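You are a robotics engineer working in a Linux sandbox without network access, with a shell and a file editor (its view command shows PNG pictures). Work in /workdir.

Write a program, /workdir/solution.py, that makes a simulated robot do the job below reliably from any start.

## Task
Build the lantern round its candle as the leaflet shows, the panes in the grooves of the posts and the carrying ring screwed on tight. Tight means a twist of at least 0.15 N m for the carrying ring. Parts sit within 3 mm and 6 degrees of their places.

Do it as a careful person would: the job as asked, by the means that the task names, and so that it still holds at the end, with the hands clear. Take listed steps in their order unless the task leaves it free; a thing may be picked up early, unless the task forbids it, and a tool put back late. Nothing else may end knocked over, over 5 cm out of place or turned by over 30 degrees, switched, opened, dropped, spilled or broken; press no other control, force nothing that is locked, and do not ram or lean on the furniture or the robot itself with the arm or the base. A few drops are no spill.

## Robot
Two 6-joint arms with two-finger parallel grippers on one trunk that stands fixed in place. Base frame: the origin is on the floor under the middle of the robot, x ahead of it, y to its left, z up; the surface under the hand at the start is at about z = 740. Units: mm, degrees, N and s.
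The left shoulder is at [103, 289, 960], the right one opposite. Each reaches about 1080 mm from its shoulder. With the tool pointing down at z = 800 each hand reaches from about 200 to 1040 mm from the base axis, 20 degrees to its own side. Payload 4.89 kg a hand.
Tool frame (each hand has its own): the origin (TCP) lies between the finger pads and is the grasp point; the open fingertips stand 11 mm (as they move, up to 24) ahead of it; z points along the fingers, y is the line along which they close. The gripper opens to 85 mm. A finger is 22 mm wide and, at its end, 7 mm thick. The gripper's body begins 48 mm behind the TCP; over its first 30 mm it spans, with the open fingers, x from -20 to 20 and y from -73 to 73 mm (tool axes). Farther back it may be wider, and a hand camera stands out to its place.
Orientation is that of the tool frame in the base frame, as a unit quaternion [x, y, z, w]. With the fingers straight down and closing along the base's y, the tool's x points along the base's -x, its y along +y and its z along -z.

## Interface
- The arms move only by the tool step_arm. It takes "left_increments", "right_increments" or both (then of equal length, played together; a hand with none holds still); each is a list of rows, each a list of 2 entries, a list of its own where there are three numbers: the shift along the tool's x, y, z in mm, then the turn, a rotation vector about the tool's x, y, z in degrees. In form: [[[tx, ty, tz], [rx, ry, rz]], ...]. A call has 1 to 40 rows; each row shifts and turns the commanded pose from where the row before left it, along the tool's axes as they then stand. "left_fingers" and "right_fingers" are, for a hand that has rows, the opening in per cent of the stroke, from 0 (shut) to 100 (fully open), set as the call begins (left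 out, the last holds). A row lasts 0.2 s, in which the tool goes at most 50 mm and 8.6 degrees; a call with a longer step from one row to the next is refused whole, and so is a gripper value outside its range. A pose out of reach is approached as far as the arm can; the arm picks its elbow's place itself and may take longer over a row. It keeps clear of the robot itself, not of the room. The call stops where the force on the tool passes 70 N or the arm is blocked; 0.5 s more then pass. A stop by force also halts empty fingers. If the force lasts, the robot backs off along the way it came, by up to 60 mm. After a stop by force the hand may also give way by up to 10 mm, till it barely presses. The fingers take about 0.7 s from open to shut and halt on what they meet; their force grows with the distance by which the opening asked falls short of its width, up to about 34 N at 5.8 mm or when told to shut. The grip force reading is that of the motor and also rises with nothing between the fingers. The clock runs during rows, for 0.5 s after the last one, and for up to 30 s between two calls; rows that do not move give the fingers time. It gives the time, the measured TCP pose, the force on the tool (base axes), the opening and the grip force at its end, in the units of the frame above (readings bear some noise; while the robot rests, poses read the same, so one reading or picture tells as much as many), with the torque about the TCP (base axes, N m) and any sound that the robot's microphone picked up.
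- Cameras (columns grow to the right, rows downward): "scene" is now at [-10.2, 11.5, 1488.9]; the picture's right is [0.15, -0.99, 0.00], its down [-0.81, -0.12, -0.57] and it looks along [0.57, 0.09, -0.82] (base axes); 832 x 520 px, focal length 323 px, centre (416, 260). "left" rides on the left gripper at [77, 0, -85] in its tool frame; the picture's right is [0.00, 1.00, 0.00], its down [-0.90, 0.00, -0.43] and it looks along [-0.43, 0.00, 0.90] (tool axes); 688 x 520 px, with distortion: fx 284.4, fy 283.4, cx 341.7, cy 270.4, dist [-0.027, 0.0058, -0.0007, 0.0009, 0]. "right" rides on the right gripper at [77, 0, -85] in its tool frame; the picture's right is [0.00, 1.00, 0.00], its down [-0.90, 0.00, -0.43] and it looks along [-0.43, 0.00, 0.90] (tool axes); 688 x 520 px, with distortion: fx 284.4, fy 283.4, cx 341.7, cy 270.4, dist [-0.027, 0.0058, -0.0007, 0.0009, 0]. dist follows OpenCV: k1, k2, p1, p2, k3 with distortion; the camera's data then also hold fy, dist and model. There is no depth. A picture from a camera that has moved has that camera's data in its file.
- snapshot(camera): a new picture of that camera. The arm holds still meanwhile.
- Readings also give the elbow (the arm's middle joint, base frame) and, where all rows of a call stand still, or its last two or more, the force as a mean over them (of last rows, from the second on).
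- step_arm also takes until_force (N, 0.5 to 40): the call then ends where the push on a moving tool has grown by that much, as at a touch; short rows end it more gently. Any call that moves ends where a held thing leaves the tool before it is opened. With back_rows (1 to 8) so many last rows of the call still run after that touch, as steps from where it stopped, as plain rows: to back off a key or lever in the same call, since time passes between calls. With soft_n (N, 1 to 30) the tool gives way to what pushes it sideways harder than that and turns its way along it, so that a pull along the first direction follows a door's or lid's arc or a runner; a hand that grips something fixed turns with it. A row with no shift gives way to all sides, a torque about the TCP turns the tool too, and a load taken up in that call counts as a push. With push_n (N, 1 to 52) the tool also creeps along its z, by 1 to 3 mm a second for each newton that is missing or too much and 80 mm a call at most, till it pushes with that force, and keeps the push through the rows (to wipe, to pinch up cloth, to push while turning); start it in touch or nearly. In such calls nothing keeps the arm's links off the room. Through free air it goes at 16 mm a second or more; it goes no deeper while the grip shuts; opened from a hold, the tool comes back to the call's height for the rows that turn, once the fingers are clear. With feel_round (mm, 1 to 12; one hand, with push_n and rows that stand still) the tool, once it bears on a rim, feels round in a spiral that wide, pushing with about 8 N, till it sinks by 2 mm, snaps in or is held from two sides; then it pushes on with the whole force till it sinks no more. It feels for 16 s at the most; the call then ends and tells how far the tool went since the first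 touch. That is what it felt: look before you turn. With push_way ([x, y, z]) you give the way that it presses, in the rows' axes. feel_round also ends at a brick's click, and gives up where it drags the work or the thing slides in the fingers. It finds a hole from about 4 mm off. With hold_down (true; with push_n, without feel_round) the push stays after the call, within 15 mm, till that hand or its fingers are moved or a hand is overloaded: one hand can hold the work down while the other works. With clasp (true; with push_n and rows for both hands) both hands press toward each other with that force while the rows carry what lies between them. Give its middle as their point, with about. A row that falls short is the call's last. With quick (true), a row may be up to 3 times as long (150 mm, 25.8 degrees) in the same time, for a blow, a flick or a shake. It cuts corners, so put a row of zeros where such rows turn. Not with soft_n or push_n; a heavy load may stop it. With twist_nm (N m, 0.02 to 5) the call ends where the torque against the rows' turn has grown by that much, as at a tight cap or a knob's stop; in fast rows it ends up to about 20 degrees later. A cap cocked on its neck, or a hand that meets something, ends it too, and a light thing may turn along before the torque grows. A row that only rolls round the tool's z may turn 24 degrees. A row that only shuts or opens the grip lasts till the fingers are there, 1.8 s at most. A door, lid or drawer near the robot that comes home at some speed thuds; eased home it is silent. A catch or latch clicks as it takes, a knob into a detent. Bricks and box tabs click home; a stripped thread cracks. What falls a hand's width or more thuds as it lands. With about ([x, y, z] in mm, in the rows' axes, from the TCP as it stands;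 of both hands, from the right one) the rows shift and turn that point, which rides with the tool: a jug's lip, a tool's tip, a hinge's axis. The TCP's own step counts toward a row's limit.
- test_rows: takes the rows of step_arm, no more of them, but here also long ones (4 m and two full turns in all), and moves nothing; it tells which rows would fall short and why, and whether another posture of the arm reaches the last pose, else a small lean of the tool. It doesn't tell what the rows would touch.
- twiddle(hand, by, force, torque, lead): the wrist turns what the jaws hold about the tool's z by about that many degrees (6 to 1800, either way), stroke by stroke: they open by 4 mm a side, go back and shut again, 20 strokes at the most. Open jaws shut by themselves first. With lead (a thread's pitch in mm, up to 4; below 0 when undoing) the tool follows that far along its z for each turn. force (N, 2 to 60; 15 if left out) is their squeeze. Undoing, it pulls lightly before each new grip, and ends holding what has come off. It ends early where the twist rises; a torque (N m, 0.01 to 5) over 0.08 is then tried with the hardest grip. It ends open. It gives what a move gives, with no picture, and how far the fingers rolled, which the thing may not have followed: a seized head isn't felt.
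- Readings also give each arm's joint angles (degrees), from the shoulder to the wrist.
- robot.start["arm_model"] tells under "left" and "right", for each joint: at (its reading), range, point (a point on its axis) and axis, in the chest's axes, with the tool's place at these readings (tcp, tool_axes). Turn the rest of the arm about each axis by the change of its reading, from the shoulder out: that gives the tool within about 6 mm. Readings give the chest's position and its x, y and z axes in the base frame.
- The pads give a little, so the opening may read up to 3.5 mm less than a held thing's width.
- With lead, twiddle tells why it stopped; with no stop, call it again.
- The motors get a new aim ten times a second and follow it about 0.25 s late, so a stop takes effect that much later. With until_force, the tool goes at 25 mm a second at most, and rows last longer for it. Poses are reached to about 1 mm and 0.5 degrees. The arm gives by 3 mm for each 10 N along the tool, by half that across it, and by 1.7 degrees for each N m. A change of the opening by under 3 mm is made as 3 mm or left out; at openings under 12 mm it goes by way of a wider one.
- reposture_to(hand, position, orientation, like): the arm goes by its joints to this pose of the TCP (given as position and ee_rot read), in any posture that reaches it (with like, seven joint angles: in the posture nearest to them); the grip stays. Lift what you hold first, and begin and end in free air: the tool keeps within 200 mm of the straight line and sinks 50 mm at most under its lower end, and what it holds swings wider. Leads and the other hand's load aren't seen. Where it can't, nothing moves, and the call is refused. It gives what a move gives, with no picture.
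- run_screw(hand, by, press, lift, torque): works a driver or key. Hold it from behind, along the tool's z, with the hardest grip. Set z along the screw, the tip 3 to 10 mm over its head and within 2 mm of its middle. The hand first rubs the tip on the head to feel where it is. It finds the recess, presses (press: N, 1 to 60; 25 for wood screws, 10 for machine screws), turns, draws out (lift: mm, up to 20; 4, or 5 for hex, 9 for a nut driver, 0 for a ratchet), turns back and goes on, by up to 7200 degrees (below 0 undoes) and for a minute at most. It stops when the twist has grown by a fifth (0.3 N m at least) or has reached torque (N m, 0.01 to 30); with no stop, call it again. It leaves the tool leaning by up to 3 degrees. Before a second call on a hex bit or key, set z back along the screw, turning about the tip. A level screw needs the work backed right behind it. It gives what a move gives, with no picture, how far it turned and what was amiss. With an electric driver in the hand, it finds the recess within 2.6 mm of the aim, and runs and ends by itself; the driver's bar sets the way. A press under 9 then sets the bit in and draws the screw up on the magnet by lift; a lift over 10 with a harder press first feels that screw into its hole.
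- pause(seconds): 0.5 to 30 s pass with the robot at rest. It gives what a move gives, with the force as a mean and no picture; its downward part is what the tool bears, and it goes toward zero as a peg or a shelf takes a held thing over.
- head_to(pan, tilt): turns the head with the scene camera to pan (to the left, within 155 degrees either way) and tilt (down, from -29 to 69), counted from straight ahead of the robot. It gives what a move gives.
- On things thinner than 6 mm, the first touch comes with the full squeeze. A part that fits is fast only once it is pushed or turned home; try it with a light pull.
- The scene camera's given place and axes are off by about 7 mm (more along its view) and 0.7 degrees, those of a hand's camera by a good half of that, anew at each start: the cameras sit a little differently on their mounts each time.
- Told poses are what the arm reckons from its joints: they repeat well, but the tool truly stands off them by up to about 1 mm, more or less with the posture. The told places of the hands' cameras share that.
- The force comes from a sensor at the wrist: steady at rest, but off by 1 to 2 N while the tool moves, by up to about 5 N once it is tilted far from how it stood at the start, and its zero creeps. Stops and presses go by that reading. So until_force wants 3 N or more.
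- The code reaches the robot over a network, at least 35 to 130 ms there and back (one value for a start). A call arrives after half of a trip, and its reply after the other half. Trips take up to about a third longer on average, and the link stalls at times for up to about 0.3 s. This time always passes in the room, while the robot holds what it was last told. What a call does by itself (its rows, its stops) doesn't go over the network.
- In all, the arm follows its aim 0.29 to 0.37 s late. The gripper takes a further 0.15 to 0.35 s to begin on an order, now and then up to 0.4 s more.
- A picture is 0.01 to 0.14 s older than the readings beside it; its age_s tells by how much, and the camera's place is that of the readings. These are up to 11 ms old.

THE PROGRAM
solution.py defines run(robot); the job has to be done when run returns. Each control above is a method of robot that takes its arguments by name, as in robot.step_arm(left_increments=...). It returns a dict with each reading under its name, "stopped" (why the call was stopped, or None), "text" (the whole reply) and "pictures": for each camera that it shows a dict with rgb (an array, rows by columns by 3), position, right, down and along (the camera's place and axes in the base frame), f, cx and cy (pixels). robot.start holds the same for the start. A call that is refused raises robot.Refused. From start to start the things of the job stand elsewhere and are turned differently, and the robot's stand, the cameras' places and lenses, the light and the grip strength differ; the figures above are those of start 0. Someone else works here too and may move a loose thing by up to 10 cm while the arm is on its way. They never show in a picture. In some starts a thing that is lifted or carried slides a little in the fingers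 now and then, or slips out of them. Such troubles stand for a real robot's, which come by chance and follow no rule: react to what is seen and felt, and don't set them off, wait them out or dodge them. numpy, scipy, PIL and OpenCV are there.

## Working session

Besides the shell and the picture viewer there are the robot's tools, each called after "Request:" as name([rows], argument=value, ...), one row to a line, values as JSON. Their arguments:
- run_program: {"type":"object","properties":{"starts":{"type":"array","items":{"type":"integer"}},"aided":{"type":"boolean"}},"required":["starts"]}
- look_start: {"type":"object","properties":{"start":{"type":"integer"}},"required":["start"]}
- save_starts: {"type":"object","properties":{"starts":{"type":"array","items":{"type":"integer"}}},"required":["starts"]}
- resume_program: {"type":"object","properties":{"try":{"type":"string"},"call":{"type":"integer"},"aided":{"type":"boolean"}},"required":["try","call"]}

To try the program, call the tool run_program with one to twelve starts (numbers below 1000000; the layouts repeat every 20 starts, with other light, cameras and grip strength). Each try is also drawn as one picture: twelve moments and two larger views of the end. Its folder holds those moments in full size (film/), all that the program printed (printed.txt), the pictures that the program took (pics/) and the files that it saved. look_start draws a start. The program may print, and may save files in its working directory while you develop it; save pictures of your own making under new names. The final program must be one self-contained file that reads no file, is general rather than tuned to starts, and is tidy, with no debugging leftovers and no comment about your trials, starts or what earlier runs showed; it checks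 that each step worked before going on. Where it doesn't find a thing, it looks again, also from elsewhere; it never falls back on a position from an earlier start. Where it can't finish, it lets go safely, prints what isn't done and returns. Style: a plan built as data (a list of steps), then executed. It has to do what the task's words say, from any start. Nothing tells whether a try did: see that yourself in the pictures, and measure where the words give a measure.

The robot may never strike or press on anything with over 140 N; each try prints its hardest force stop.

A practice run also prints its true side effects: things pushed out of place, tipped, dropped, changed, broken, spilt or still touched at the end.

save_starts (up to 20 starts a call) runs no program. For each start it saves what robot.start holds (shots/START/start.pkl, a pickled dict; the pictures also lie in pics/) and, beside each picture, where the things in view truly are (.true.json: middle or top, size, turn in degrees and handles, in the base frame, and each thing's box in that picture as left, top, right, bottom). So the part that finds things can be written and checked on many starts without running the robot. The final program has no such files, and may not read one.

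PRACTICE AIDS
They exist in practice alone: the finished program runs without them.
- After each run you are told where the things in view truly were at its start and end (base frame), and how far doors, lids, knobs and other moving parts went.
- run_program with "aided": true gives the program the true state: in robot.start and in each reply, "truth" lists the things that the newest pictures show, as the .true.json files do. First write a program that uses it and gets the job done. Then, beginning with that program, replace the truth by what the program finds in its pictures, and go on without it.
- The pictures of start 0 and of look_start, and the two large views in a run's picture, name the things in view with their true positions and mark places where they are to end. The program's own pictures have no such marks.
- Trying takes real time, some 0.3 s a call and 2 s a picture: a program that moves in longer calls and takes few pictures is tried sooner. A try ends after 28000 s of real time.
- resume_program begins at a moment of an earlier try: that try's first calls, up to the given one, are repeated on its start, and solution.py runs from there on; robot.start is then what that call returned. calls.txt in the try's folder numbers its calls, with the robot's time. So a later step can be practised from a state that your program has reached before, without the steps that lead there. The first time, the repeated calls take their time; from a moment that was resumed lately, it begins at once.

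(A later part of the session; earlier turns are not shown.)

```bash
cd /workdir; grep -n "holder\|pane" runs/054_start145/dev.txt | cut -c1-190 | head -40; echo ======; grep -n "holder\|pane" runs/054_start140/dev.txt | cut -c1-190 | head -24
```

```text
45:[109   280] locate pane holder True 1p [633.5 232.8 753.1] z.z=1.00 true [618.0, 229.0, 752.0] tilt 0 d=[15.5  3.8  1.1]
53:[130   334] confirm pane weak 0.61/0.54/0.43
54:[130   334] confirm pane weak 0.59/0.62/0.46
55:[130   334] ## hunted post 0.72/0.82/0.67 [306.1 130.3 839.2] z.z=1.00 in post holder true [307.0, 131.0, 838.0] tilt 0 d=[-0.9 -0.7  1.2]
105:[234   618] == slide the right pane down its grooves
106:[236   632] take left pane cost 0 tool tilt 3
107:[238   635] locate pane holder True 1p [617.1 228.7 753.2] z.z=1.00 true [618.0, 229.0, 752.0] tilt 0 d=[-0.9 -0.3  1.2]
108:[238   635] locate pane False 1p [618.7 163.8 818.6] z.z=1.00 true [633.0, 168.0, 818.0] tilt 3 d=[-14.3  -4.2   0.6]
109:[238   635] !! sight: Trouble the pane is not where it was seen
110:[238   635] == slide the right pane down its grooves
111:[238   635] hunt pane from [618.7 163.8 818.6]
112:[245   646]  cand pane 3p tumbled=False 
113:[249   684] confirm pane weak 0.57/0.62/0.41
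114:[249   684] ## hunted pane 0.88/0.91/0.73 [610.8 253.1 818.6] z.z=1.00 in pane holder true [612.0, 253.0, 818.0] tilt 3 d=[-1.2  0.1  0.6]
115:[251   697] take left pane cost 0 tool tilt 2
124:[276   751] == slide the far pane down its grooves
125:[276   751] ## hand over pane
126:[276   751] lay pane
127:[276   751] ## slide pane [609.3 253.1 818.6]
128:[276   751] !! slide: Stuck the pane cannot be taken as it lies
129:[277   754] == slide the far pane down its grooves
130:[277   754] ## hand over pane
131:[277   754] lay pane
132:[277   754] ## slide pane [609.3 253.1 818.6]
133:[277   754] !! slide: Stuck the pane cannot be taken as it lies
134:[277   754] == slide the far pane down its grooves
135:[277   754] ## hand over pane
136:[277   754] lay pane
137:[277   754] ## slide pane [609.3 253.1 818.6]
138:[277   754] !! slide: Stuck the pane cannot be taken as it lies
======
4:[ 33    77]  cand post holder 2p tumbled=False 0.90/0.95/0.75 [425. 408. 831.] 1.00 | 0.89/0.95/0.76 [425. 408. 831.] 1.00
5:[ 33    77] locate post holder True 2p [425.5 408.3 754.7] z.z=1.00 true [426.0, 408.0, 754.0] tilt 0 d=[-0.5  0.3  0.7]
6:[ 33    77]  cand pane holder 2p tumbled=False 0.74/0.43/0.29 [621. 365. 814.] 1.00 | 0.66/0.39/0.27 [636. 350. 814.] 1.00
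7:[ 33    77] locate pane holder True 2p [624.  353.7 752.7] z.z=1.00 true [621.0, 364.0, 752.0] tilt 0 d=[  3.  -10.3   0.7]
34:[ 78   196] ## hunted post 0.92/0.89/0.72 [456.2 331.8 838.1] z.z=0.99 in post holder true [457.0, 332.0, 839.0] tilt 8 d=[-0.8 -0.2 -0.9]
74:[168   392] == slide the right pane down its grooves
75:[170   404] take left pane cost 0 tool tilt 5
76:[172   407] locate pane holder True 1p [620.1 364.4 752.7] z.z=1.00 true [621.0, 364.0, 752.0] tilt 0 d=[-0.9  0.4  0.7]
77:[172   407] locate pane True 1p [634.5 304.5 818.5] z.z=1.00 true [638.0, 304.0, 818.0] tilt 3 d=[-3.5  0.5  0.5]
81:[179   423] ## DROP pane at 0.00 [638.  301.3 893.2]
83:[181   428] == slide the right pane down its grooves
84:[181   428] hunt pane from [638.  301.3 893.2]
85:[188   441]  cand pane 3p tumbled=False 
86:[192   480] ## hunted pane 0.92/0.95/0.81 [626.5 340.2 818.1] z.z=1.00 in pane holder true [628.0, 340.0, 818.0] tilt 3 d=[-1.5  0.2  0.1]
87:[192   480] ## hand over pane
88:[192   480] lay pane
89:[192   480] ## slide pane [626.5 340.2 818.1]
90:[192   480] !! slide: Stuck the pane cannot be taken as it lies
91:[192   480] == slide the right pane down its grooves
92:[192   480] ## hand over pane
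93:[192   480] lay pane
94:[192   480] ## slide pane [626.5 340.2 818.1]
95:[192   480] !! slide: Stuck the pane cannot be taken as it lies
96:[192   480] == slide the right pane down its grooves
```

```bash
cd /workdir; sed -n '/DROP pane at 0.00 .550/,$p' runs/054_start141/dev.txt | grep -v "feel free\| cand " | cut -c1-175 | head -110
```

```text
[324   947] ## DROP pane at 0.00 [550.9 252.1 894. ]
[325   949] !! do: Trouble dropped
[326   951] == slide the far pane down its grooves
[326   951] hunt pane from [550.9 252.1 894. ]
[337   998] ## hunted pane 0.83/0.86/0.62 [554.  278.8 829.8] z.z=0.91 in None true [554.0, 280.0, 828.0] tilt 25 d=[-0.  -1.2  1.8]
[337   998] ## hand over pane
[337   998] take left pane cost 238 tool tilt 68
[339  1024] sight 0.82/0.83/0.45 [554.6 279.9 829.3] tilt 24.7 true [554.0, 280.0, 828.0] tilt 25 d=[ 0.6 -0.1  1.3]
[341  1032] sight 0.86/0.79/0.49 [555.5 280.  830.6] tilt 24.6 true [554.0, 280.0, 828.0] tilt 25 d=[ 1.5 -0.   2.6]
[345  1041] held 4.0 F 26.5 [-0.   0.   0.8  0.  -0.1  0. ]
[348  1048] in hand seen [-34.8  -0.8  -0.3   0.  -33.7   0.2] used [-34.8  -0.8  -0.2] ag 0.98/0.85/0.72 true [508.0, 162.0, 1156.0] tilt 14 d=[-14.6  -4.3 -40.5]
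[348  1048] take right pane cost 0 tool tilt 43
[350  1054] locate pane True 1p [ 508.9  160.5 1115.5] z.z=0.73 true [508.0, 162.0, 1156.0] tilt 14 d=[  0.9  -1.5 -40.5]
[350  1054] !! sight: Trouble the pane has moved
[350  1054] == slide the far pane down its grooves
[350  1054] ## hand over pane
[352  1062] in hand seen [-0.2  0.  -0.  -0.  -0.1  0.1] used [-0.3 -0.   0.1] ag 0.91/0.84/0.70 true [441.0, -47.0, 1165.0] tilt 10 d=[-19.5 -21.1 -32.9]
[352  1062] take right pane cost 0 tool tilt 21
[354  1065] locate pane True 1p [ 435.6  -59.8 1132.1] z.z=0.93 true [441.0, -47.0, 1165.0] tilt 10 d=[ -5.4 -12.8 -32.9]
[354  1065] !! sight: Trouble the pane has moved
[354  1065] == slide the far pane down its grooves
[354  1065] ## hand over pane
[356  1074] in hand seen [-0.5  1.3 -0.3 -0.2 -0.2 -0.3] used [-0.5  0.6 -0.1] ag 0.94/0.65/0.58 true [536.0, 19.0, 1121.0] tilt 28 d=[-20.4 -32.2 -23. ]
[356  1074] take right pane cost 0 tool tilt 5
[358  1078] sight 0.82/0.67/0.56 [ 519.   -12.4 1098.7] tilt 8.0 true [536.0, 19.0, 1121.0] tilt 28 d=[-17.  -31.4 -22.3]
[360  1086] locate pane True 2p [ 524.1   -9.4 1099.7] z.z=0.99 true [536.0, 19.0, 1121.0] tilt 28 d=[-11.9 -28.4 -21.3]
[360  1086] sight 0.91/0.78/0.63 [ 524.1   -9.4 1099.7] tilt 8.5 true [536.0, 19.0, 1121.0] tilt 28 d=[-11.9 -28.4 -21.3]
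[367  1107] !! grasp: Trouble the fingers do not shut on the pane
[367  1107] == slide the far pane down its grooves
[367  1107] ## hand over pane
[370  1114] in hand seen [-0.6  0.4 -0.3  0.  -0.2 -0.2] used [-0.7  0.1 -0.1] ag 0.94/0.63/0.58 true [566.0, 42.0, 1154.0] tilt 28 d=[-20.1 -31.7 -23.7]
[370  1114] take right pane cost 0 tool tilt 5
[372  1120] sight 0.62/0.68/0.41 [ 546.2   10.5 1130.4] tilt 6.3 true [566.0, 42.0, 1154.0] tilt 28 d=[-19.8 -31.5 -23.6]
[374  1128] locate pane True 2p [ 552.5   14.2 1130.8] z.z=0.97 true [566.0, 42.0, 1154.0] tilt 28 d=[-13.5 -27.8 -23.2]
[374  1128] sight 0.84/0.77/0.55 [ 552.5   14.2 1130.8] tilt 13.4 true [566.0, 42.0, 1154.0] tilt 28 d=[-13.5 -27.8 -23.2]
[378  1141] held 5.5 F 28.2 [-0.2  0.   1.   0.  -0.3  0. ]
[385  1165] in hand seen [-4.1 -0.7  0.4  1.2 -0.3 -0.7] used [-3.5 -0.6  0.4] ag 0.20/0.48/0.37 true [620.0, 83.0, 1046.0] tilt 39 d=[ -0.9 -29.8 -18.3]
[390  1182] feel touch z 977.4 left 112.5 F [-0.5 -2.4  0.2]
[391  1186] miss (0, 0)
[394  1188] in hand seen [-6.1 -0.6  1.1  1.3 -0.7 -1. ] used [-5.7 -0.6  1.1] ag 0.20/0.48/0.37 true [621.0, 79.0, 1047.0] tilt 38 d=[ -1.5 -28.7 -19.4]
[400  1206] feel touch z 973.5 left 107.9 F [-0.2 -3.1 -0.3]
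[401  1210] miss (0, 1.5)
[404  1212] in hand seen [-9.  -0.5  1.7  1.5 -1.1 -1.1] used [-8.7 -0.5  1.7] ag 0.21/0.42/0.31 true [621.0, 79.0, 1048.0] tilt 36 d=[ -1.9 -27.8 -20.4]
[410  1232] feel touch z 970.6 left 104.3 F [-0.6 -2.8 -0.5]
[411  1236] miss (0, -1.5)
[411  1236] ## straighten
[456  1338] in hand seen [-9.2 -1.2  2.2  1.8 -0.4 -1.1] used [-8.9 -1.1  2.2] ag 0.21/0.42/0.30 true [621.0, 74.0, 1046.0] tilt 42 d=[ -1.8 -25.3 -17. ]
[464  1359] feel touch z 976.9 left 110.1 F [-0.3 -2.4  0.9]
[465  1363] miss (0, 0)
[468  1365] in hand seen [-9.9 -1.1  0.5  1.7  1.5 -1.1] used [-9.6 -1.1  0.5] ag 0.22/0.47/0.32 true [620.0, 73.0, 1047.0] tilt 40 d=[ -2.2 -21.7 -17.3]
[474  1384] feel touch z 956.6 left 91.9 F [-1.1 -2.7  0.6]
[475  1389] miss (0, 1.5)
[478  1391] in hand seen [-12.8  -1.    0.4   1.6   1.   -0.9] used [-12.6  -1.    0.4] ag 0.27/0.42/0.31 true [620.0, 74.0, 1052.0] tilt 28 d=[ -2.8 -22.6 -23.1]
[484  1410] feel touch z 950.9 left 86.2 F [-0.4 -3.6 -0.2]
[485  1415] miss (0, -1.5)
[488  1417] in hand seen [-12.5  -0.7   0.5   1.4   1.5  -0.5] used [-12.2  -0.7   0.5] ag 0.25/0.47/0.33 true [620.0, 72.0, 1053.0] tilt 28 d=[ -2.7 -23.2 -23.7]
[494  1436] feel touch z 950.4 left 85.7 F [-0.4 -3.5  0. ]
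[496  1442] miss (1.5, 0)
[499  1444] in hand seen [-12.3  -0.3   0.8   1.3   1.8  -0.6] used [-12.   -0.3   0.8] ag 0.25/0.46/0.34 true [623.0, 72.0, 1053.0] tilt 27 d=[ -2.5 -22.5 -24.4]
[505  1463] feel touch z 950.7 left 85.8 F [-0.8 -4.3  0.1]
[506  1468] miss (-1.5, 0)
[509  1469] in hand seen [-12.4  -0.5   1.5   1.2   1.5  -0.4] used [-12.2  -0.5   1.5] ag 0.27/0.50/0.37 true [622.0, 73.0, 1054.0] tilt 27 d=[ -2.2 -22.5 -25.3]
[515  1491] feel touch z 896.1 left 30.4 F [-0.1 -3.5  0.1]
[519  1495] check False 0.40/0.54/0.28 free 0.71/0.89/0.70 true [591.0, 47.0, 841.0] tilt 5 d=[-1.8 -0.  -7.5]
[519  1495] !! do: Trouble the pane is not seen in its place
[520  1503] == slide the far pane down its grooves
[520  1503] hunt pane from [589.2  47.  833.5]
[595  1891] !! hunt: Stuck the pane is not found
[595  1891] == slide the far pane down its grooves
[595  1891] hunt pane from [589.2  47.  833.5]
[605  1951] ## hunted pane 0.84/0.97/0.83 [592.2  49.  838.6] z.z=1.00 in base true [591.0, 47.0, 841.0] tilt 5 d=[ 1.2  2.  -2.4]
[605  1951] == slide the near pane down its grooves
[607  1964] take left pane cost 0 tool tilt 5
[609  1967] sight 0.94/0.87/0.61 [554.  304.5 818.9] tilt 4.8 true [554.0, 305.0, 818.0] tilt 5 d=[-0.  -0.5  0.9]
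[611  1974] sight 0.89/0.75/0.59 [556.6 303.2 819. ] tilt 5.1 true [554.0, 305.0, 818.0] tilt 5 d=[ 2.6 -1.8  1. ]
[614  1987] held 4.0 F 26.2 [ 0.4  0.   0.8  0.  -0.   0. ]
[616  1991] ## DROP pane at 0.00 [555.6 296.8 894.8]
[617  1994] !! do: Trouble dropped
[618  1996] == slide the near pane down its grooves
[618  1996] hunt pane from [555.6 296.8 894.8]
[629  2042] ## hunted pane 0.83/0.82/0.64 [551.8 293.6 818.8] z.z=1.00 in pane holder true [552.0, 294.0, 818.0] tilt 5 d=[-0.2 -0.4  0.8]
[631  2052] take left pane cost 0 tool tilt 5
[633  2055] sight 0.92/0.93/0.67 [552.1 293.3 818.8] tilt 4.9 true [552.0, 294.0, 818.0] tilt 5 d=[ 0.1 -0.7  0.8]
[635  2060] sight 0.91/0.94/0.74 [552.6 293.2 818.8] tilt 4.9 true [552.0, 294.0, 818.0] tilt 5 d=[ 0.6 -0.8  0.8]
[638  2072] held 4.0 F 26.1 [-0.5  0.   1.1  0.   0.   0. ]
[643  2084] in hand seen [-1.1 -0.6 -0.9 -0.1 -0.1  0. ] used [-0.4 -0.2 -0.9] ag 0.92/0.99/0.82 true [458.0, 50.0, 1029.0] tilt 0 d=[ 0.7 -0.4  2.1]
[649  2103] feel touch z 898.3 left 34.6 F [0.  0.2 0.5]
[653  2107] check True 0.94/0.96/0.66 free 0.96/0.92/0.65 true [490.0, 50.0, 836.0] tilt 0 d=[ 0.2 -0.8  1. ]
[655  2116] end; placed 8 real 2803 cpu 726
```

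```bash
cd /workdir; ls; wc -l src/*; cat dev/build.sh; cat src/e_bench.py
```

```text
dev
pics
runs
shots
solution.py
src
start0
tmp
   270 src/a_geometry.py
   120 src/b_models.py
   456 src/c_vision.py
   314 src/d_motion.py
   323 src/e_bench.py
   618 src/f_job.py
  2101 total
#!/bin/bash
cd /workdir; if [ "$1" = final ]; then cat src/*.py > solution.py; else cat src/*.py dev/hook.py $@ > solution.py; fi
python3 -c "import ast;ast.parse(open('/workdir/solution.py').read())" && wc -l solution.py


# ---------------------------------------------------------------- the bench: what is where

class Bench:
    def __init__(self, robot):
        self.robot, self.readings = robot, robot.start
        self.arms = [Arm(self, 'left'), Arm(self, 'right')]
        self.head, self.wary = Camera(), False
        self.table = box((400, 1000), (-600, 600), (715, 740))    # rough, until it is measured
        self.base, self.leaflet = Thing('base', BASE), Thing('leaflet', LEAFLET)
        posts, panes = Thing('post holder', POST_HOLDER), Thing('pane holder', PANE_HOLDER)
        self.holders = {POST: posts, PANE: panes}
        self.things = [
            self.leaflet, posts, panes, self.base,
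            Thing('roof', ROOF), Thing('candle', CANDLE), Thing('vent hood', HOOD),
            Thing('carrying ring', RING, KINDS[RING].rests[1]),
            *[Thing('post', POST, slot, support=posts, slack=SLOTTED[POST]) for slot in SLOTS[POST]],
            *[Thing('pane', PANE, slot, support=panes, slack=SLOTTED[PANE]) for slot in SLOTS[PANE]]]
        for thing in self.things:
            thing.pose = shift(z=self.level) @ thing.pose

    def call(self, control, **arguments):
        try:
            reply = getattr(self.robot, control)(**arguments)
        except self.robot.Refused as refusal:
            raise Trouble(f'{control} was refused: {refusal}') from None
        if 'left_position' in reply:
            self.readings = reply
        return reply

    @property
    def level(self):
        return top(self.table)

    def known(self, *but):
        return [thing for thing in self.things if thing.found and thing not in but]

    def riders(self, thing):
        """What stands in or on a thing."""
        on_it = [other for other in self.things if other.support is thing]
        return on_it + [rider for other in on_it for rider in self.riders(other)]

    def obstacles(self, arm, ignore=()):
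        """Boxes round all that the arm has to keep off, the room behind and beside the table included.

        The other arm, if ignored, counts as parked. While a part is lost, all low room counts as taken.
        """
        low, high = corners(self.table).min(0), corners(self.table).max(0)
        room = [shift(z=-1.5) @ self.table,
                box((high[0] + 40, high[0] + 200), (-1500, 1500), (0, 2000)),
                box((-1500, 1500), (high[1] + 250, high[1] + 400), (0, 2000)),
                box((low[0], 1500), (-1500, low[1] - 100), (0, 950))]
        if self.wary:
            room += [shift(z=LITTER - 20) @ self.table, self.base.pose @ centred(150, 150, (0, 290))]
        things = [grown(thing.boxes, 12 if thing.shape is LEAFLET else 0)
                  for thing in self.known(arm.load, *ignore)]
        other = arm.other.body(arm.other.parking[0] if arm.other in ignore else arm.other.pose)
        return np.vstack([room, *things, grown(other, 8)])

    # ---- pictures

    def picture(self, arm=None):
        """A new picture from a hand's camera or from the head's."""
        name = arm.name if arm else 'scene'
        data = self.call('snapshot', camera=name)['pictures'][name]
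        covers = []
        for each in self.arms:
            body = each.body(each.pose)
            covers += [grown(body[6:-1], 2.5)] if each is arm else [grown(body[:6], -13), grown(body[6:], 4)]
        return Picture(data, arm.camera if arm else self.head, np.vstack(covers), self.bare_table)

    def bare_table(self, eye):
        spots = moved(self.table, np.c_[RANDOM.uniform(-0.93, 0.93, (3000, 2)), np.ones(3000)])
        for thing in self.known():
            spots = spots[~behind(grown(thing.boxes, 6), eye, spots)]
        return spots

    def viewpoint(self, arm, points, distance, yaw=None, lean=0, subject=(), keep_off=(), worker=None):
        """A tool pose near the one described from which the camera has the points in sight.

        What the other hand holds at the pose worker is not to be seen edge on.
        """
        yaw = heading(np.cross(arm.aim[:3, 1], UP)) if yaw is None else yaw
        options = list(itertools.product(range(-180, 180, 20), (-20, 0, 15, 30, 45, 60), (0, 30, 70, 120)))
        poses = np.array([shift(*points.mean(0)) @ turn(z=yaw + swing) @ DOWN @ turn(y=-tilt - 14)
                          @ shift(z=-distance - extra) @ turn(y=14) @ shift(*-CAMERA[:3, 3])
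                          for swing, tilt, extra in options])
        costs = np.array([abs(swing) / 2 + 2 * abs(tilt - lean) + extra for swing, tilt, extra in options])
        costs += 0 if worker is None else 500 * edge_on(poses, worker)
        clear = np.flatnonzero(arm.room(poses, STROKE, keep_off=keep_off) > 22)
        if not len(clear):
            raise Trouble(f'the {arm.name} hand finds no place to look from')
        covers = np.vstack([keep_off[0] if len(keep_off) else arm.other.body(arm.other.pose),
                            *[thing.boxes for thing in self.known(*subject)]])
        best = clear[np.argsort(costs[clear])[:40]]
        hidden = np.array([behind(covers, (pose @ CAMERA)[:3, 3], points).mean() for pose in poses[best]])
        return poses[best[np.argmin(costs[best] + 250 * hidden)]]

    def look(self, arm, thing, distance, yaw=None, lean=0):
        points = moved(thing.pose, thing.shape.skin[0][:40])
        arm.travel(self.viewpoint(arm, points, distance, yaw, lean, [thing]), STROKE)
        return self.picture(arm)

    # ---- finding and checking

    def move(self, thing, pose):
        """Notes a thing's new pose, and that of whatever it bears."""
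        for rider in self.riders(thing):
            rider.pose = pose @ inverse(thing.pose) @ rider.pose
        thing.pose = pose

    def in_view(self, thing, pictures):
        """The share of a thing's near side that the best of the pictures should show."""
        at, normal, _ = (values[:150] for values in thing.shape.skin)
        at, normal = moved(thing.pose, at), normal @ thing.pose[:3, :3].T
        return max(in_sight(picture, at[(normal * (picture.eye - at)).sum(1) > 0], self.known(thing)).mean()
                   for picture in pictures)

    def candidates(self, thing, pictures, rests, tumbled=False):
        """The poses in which the pictures may show a thing, with what it bears, each with its marks."""
        riders = self.riders(thing)
        shape = together(thing, riders) if riders else thing.shape
        others = self.known(thing, *riders)
        slack = TUMBLED if tumbled else PROPPED if shape is LEAFLET else STANDING
        search = Search(pictures, shape, others, self.table)
        for pose in search.tumbled(rests) if tumbled else search.at_rest(rests):
            face_down = turn(z=heading(pose[2])) if shape is POST and abs(pose[2, 2]) < 0.9 else UPRIGHT
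            trial = Thing(thing.name, shape, pose @ face_down, slack=slack)
            trial.pose, marks = polish(pictures, trial, others, slack, trial.pivot)
            yield trial, marks

    def adopt(self, thing, trial):
        self.move(thing, least_turned(trial.pose @ thing.shape.alike, thing.pose))
        thing.slack, thing.support = trial.slack, trial.support
        for each in (thing, *self.riders(thing)):
            each.found = True

    def confirm(self, thing, pictures, slack=None):
        """Measures a thing near its known pose; tells whether it is there."""
        pose, marks = measure(pictures, thing, self.known(thing), slack)
        if marks.worst > 0.5:
            self.move(thing, pose)
        return marks.worst > 0.5

    def locate(self, thing, pictures):
        """Measures a thing where it was, and if it shows badly there, looks for it all over the pictures."""
        pose, there = measure(pictures, thing, self.known(thing)) if thing.found else (None, Marks())
        trials = [(replace(thing, pose=pose), there)]
        if not thing.found or there.worst < 0.72 and not thing.support:
            found = self.candidates(thing, pictures, [shift(*-thing.pose[:2, 3], -self.level) @ thing.pose])
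            trials += [(trial, marks) for trial, marks in found if marks.outline > there.outline]
        trial, marks = max(trials, key=lambda entry: entry[1].merit)
        if marks.worst > 0.48:
            self.adopt(thing, trial)
        return marks.worst > 0.48

    def review(self, pictures, *but):
        """Checks every loose thing that the pictures show well, and finds those that have moved."""
        for thing in self.known(*[arm.load for arm in self.arms], *but):
            if not thing.support and self.in_view(thing, pictures) > 0.6:
                self.locate(thing, pictures)

    def homes(self, part):
        """The part as it would stand in each free slot of its holder."""
        holder = self.holders.get(part.shape)
        for slot in SLOTS.get(part.shape, ()):
            pose = holder.pose @ slot
            if all(length((other.pose @ shift(*other.foot) - pose)[:3, 3]) > 10 for other in self.riders(holder)):
                yield replace(part, pose=pose, support=holder, slack=SLOTTED[part.shape])

    def leanings(self, part):
        """A pane as it would stand beside a free slot of its holder, leaning on the next pane."""
        for home, side, off in itertools.product(self.homes(part) if part.shape is PANE else (), (1, -1), (-5, 6)):
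            pose = home.pose @ shift(0, side * off, 16.5) @ turn(x=-side * heading((123, 40 - off)))
            if any(clearance(pose @ PANE.boxes, other.boxes) < 8 for other in self.riders(home.support) if other.found):
                yield Thing(part.name, PANE, pose, slack=TUMBLED)

    def free_spots(self, part):
        """A few spots of the table with room round them, near the part but away from where it lies."""
        spots = moved(self.table, np.c_[RANDOM.uniform(-0.8, 0.8, (400, 2)), np.ones(400)])
        spots = nudge(np.pad(spots, ((0, 0), (0, 3))))
        room = clearance(spots[:, None] @ centred(2, 2, (0, 200)), np.vstack([each.boxes for each in self.known(part)]),
                         part.shape.radius + 110)
        way = length((spots[:, :3, 3] - part.middle)[:, :2])
        fine = (room > part.shape.radius + 10) & (way > 50) & (length(spots[:, :2, 3]) < 800)
        return spots[fine][np.argsort((way + np.abs(spots[:, 0, 3] - 480) - 8 * room)[fine])[:24:4]]

    def tracks(self, part):
        """Straight ways to slide a part into the open, the short ones first. Each is a stack of shifts."""
        others = np.vstack([grown(each.boxes, 12 if each.shape is LEAFLET else 0) for each in self.known(part)])
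        for far, way in itertools.product(range(40, 201, 20), circle(1, 0, 24)):
            steps = np.arange(0, far + 1, 10)
            track = np.array([shift(*step * way) for step in steps])
            gaps = clearance(track[:, None] @ part.boxes, others, 60)
            on_table = np.abs(moved(inverse(self.table), part.middle[None] + far * way)[0, :2]).max() < 0.85
            if on_table and gaps[-1] > 45 and (gaps > np.minimum(3, gaps[0] - 1 + steps / 10)).all():
                yield track

    def views(self, thing, points, distance, angles):
        """Pictures of the points from several sides, taken by the nearest free hand."""
        arm = min((arm for arm in self.arms if not arm.load), key=lambda arm: length(arm.shoulder - points.mean(0)))
        arm.other.park()
        pictures = []
        for yaw, lean in angles:
            arm.travel(self.viewpoint(arm, points, distance, yaw, lean, [thing]), STROKE)
            pictures.append(self.picture(arm))
        return pictures

    def hunt(self, thing, hints=()):
        """Finds a lost thing: first round the spot where it last was, then anywhere on the table.

        Hints are places where it may have landed; one that is high up adds a floor that it may lie on.
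        """
        rests = KINDS[thing.shape].rests if thing.shape in KINDS else [UPRIGHT]
        last = np.clip(moved(inverse(self.table), thing.middle[None]), (-0.8, -0.8, 4), (0.8, 0.8, 4))
        heights = [hint.pose[2, 3] - self.level for hint in hints]
        floors = [0, *[height for height in heights if height > 100]]
        near = self.views(thing, moved(self.table, last) + circle(70, 0, 12), 370, [(0, 0), (70, 30), (-70, 30)])
        for pictures in itertools.chain([near], ([picture] for picture in self.sweep())):
            others = self.known(thing, *self.riders(thing))
            trials = [(replace(hint, pose=pose), marks) for hint in (*hints, *self.homes(thing), *self.leanings(thing))
                      for pose, marks in [measure(pictures, hint, others)]]
            trials += self.candidates(thing, pictures, rests)
            if thing.shape in KINDS and max((marks.worst for _, marks in trials), default=0) < 0.75:
                trials += self.candidates(thing, pictures, shift(z=top(BASE.boxes[0])) @ rests)
                for floor in floors:
                    trials += self.candidates(thing, pictures, shift(z=floor) @ [*rests, UPRIGHT], tumbled=True)
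            trials.sort(key=lambda entry: -entry[1].merit * self.likelihood(entry[0], others))
            for trial, marks in trials[:2]:
                if marks.worst > 0.28 and self.inspect(thing, trial, pictures):
                    return
        raise Stuck(f'the {thing.name} is not found')

    def likelihood(self, trial, others):
        """How likely a thing is to lie so: rather level than aslant, and hardly afloat or sunk in something."""
        gap = clearance(trial.boxes, np.vstack([self.table[None], *[other.boxes for other in others]]))
        return (0.92 if trial.slack == TUMBLED else 1) * (1 if trial.support or -12 < gap < 5 else 0.7)

    def inspect(self, thing, trial, pictures):
        """Looks closely at what may be the thing, and adopts it if it is. Only this tells the hood's sides apart."""
        close = self.views(thing, moved(trial.pose, trial.shape.skin[0][:40]), 270, [(30, 15), (-60, 30)])
        others = self.known(thing, *self.riders(thing))
        fits = [measure(close + pictures, replace(trial, pose=trial.pose @ side), others)
                for side in (HOOD_SIDES if thing.shape is HOOD else [UPRIGHT])]
        trial.pose, marks = max(fits, key=lambda entry: entry[1].merit + 0.01 * entry[0][2, 2])
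        if marks.worst > 0.5:
            self.adopt(thing, replace(trial, slack=LODGED) if trial.slack == TUMBLED else trial)
            for other in others:
                if other.support in self.holders.values() and clearance(thing.boxes, other.boxes) < 50:
                    self.confirm(other, close + pictures)
        return marks.worst > 0.5

    def sweep(self):
        """Pictures of the whole table: from the head, then from the hands, place by place."""
        for arm in self.arms:
            arm.park()
        yield self.picture()
        for x, y in [(-0.4, -0.2), (-0.4, 0.3), (-0.5, -0.6), (0.3, 0.1), (-0.5, 0.7), (0.3, -0.5), (0.3, 0.6)]:
            yield from self.views(None, moved(self.table, np.array([[x, y, 1.0]])), 420, [(0, 0)])

    def measure_table(self, picture):
        green = cv2.morphologyEx((picture.materials[GREEN] > 0.6).astype(np.uint8), cv2.MORPH_OPEN, np.ones((7, 7)))
        _, labels, stats, _ = cv2.connectedComponentsWithStats(green)
        if len(stats) < 2:
            raise Trouble('the table is not seen')
        pixels = np.argwhere(labels == 1 + stats[1:, cv2.CC_STAT_AREA].argmax())[::5, ::-1]
        low, high = np.percentile(picture.on_level(pixels, self.level), (0.05, 99.95), axis=0)
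        self.table = box((low[0] + 18, high[0]), (low[1], high[1]), (self.level - 25, self.level))

    def calibrate(self, arm):
        """Finds where a hand's camera truly sits, from views all round the base."""
        base, pictures = self.base, []
        arm.other.park()
        overview = self.look(arm, base, 400, 0)
        if not self.locate(base, [overview]):
            raise Trouble('the base is not where it was seen')
        for distance, yaw, lean in ((200, 0, 0), (200, -45, 30), (170, -100, 0), (290, -100, 30),
                                    (170, 60, 30), (290, 110, 0)):
            pictures.append(self.look(arm, base, distance, yaw * arm.side, lean))
            if len(pictures) == 1:
                self.confirm(base, pictures, (4, 4, 5, 0.3, 0.3, 2))
            fit(pictures, [base], [Freedom(base, (4, 4, 2, 0.3, 0.3, 2), base.pose), Freedom(arm.camera, (4, 0.5))],
                self.known(), 9.0)
        fit(pictures, [base], [Freedom(base, (4, 4, 2, 0.2, 0.2, 2), base.pose), Freedom(arm.camera, (6, 1)),
                               *[Freedom(picture, (0.4, 0.05)) for picture in pictures]], self.known(), 2.0)
        if sorted(agreement([picture], base, self.known()).worst for picture in pictures)[1] < 0.6:
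            arm.camera.pose = np.eye(4)
            raise Trouble(f'the views of the base from the {arm.name} hand disagree')
        return base.pose, overview

    def survey(self):
        """Finds all things, and the true places of the cameras."""
        for arm in self.arms:
            arm.park()
        self.call('head_to', pan=0, tilt=55)
        scene = self.picture()
        self.measure_table(scene)
        missing = [thing for thing in self.things if not thing.support]
        for picture in itertools.chain([scene], self.sweep()):
            missing = [thing for thing in missing if not self.locate(thing, [picture])]
            if not missing:
                break
        if not self.base.found:
            raise Trouble('the base is not found')
        places, overviews = zip(*[self.calibrate(arm) for arm in self.arms])
        middle = swept(*places, [0.5])[0]
        for arm, place in zip(self.arms, places):
            arm.camera.offset = shift(*(middle - place)[:3, 3])
            arm.aim = arm.camera.offset @ arm.aim
        rise = shift(z=middle[2, 3] - self.level)
        self.table = rise @ self.table
        for thing in self.known():
            thing.pose = rise @ thing.pose
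        self.base.pose = middle
        self.review(overviews, self.base)
        sure = [thing for thing in self.known() if thing.shape in (BASE, ROOF, CANDLE, POST_HOLDER, HOOD)]
        for reach in (12.0, 3.0):
            fit([scene], sure, [Freedom(self.head, (7, 0.7))], self.known(), reach)
        self.measure_table(scene)
        for thing in self.known():
            if not thing.support and (thing.shape is LEAFLET or self.in_view(thing, overviews) <= 0.6):
                self.locate(thing, [scene])
```

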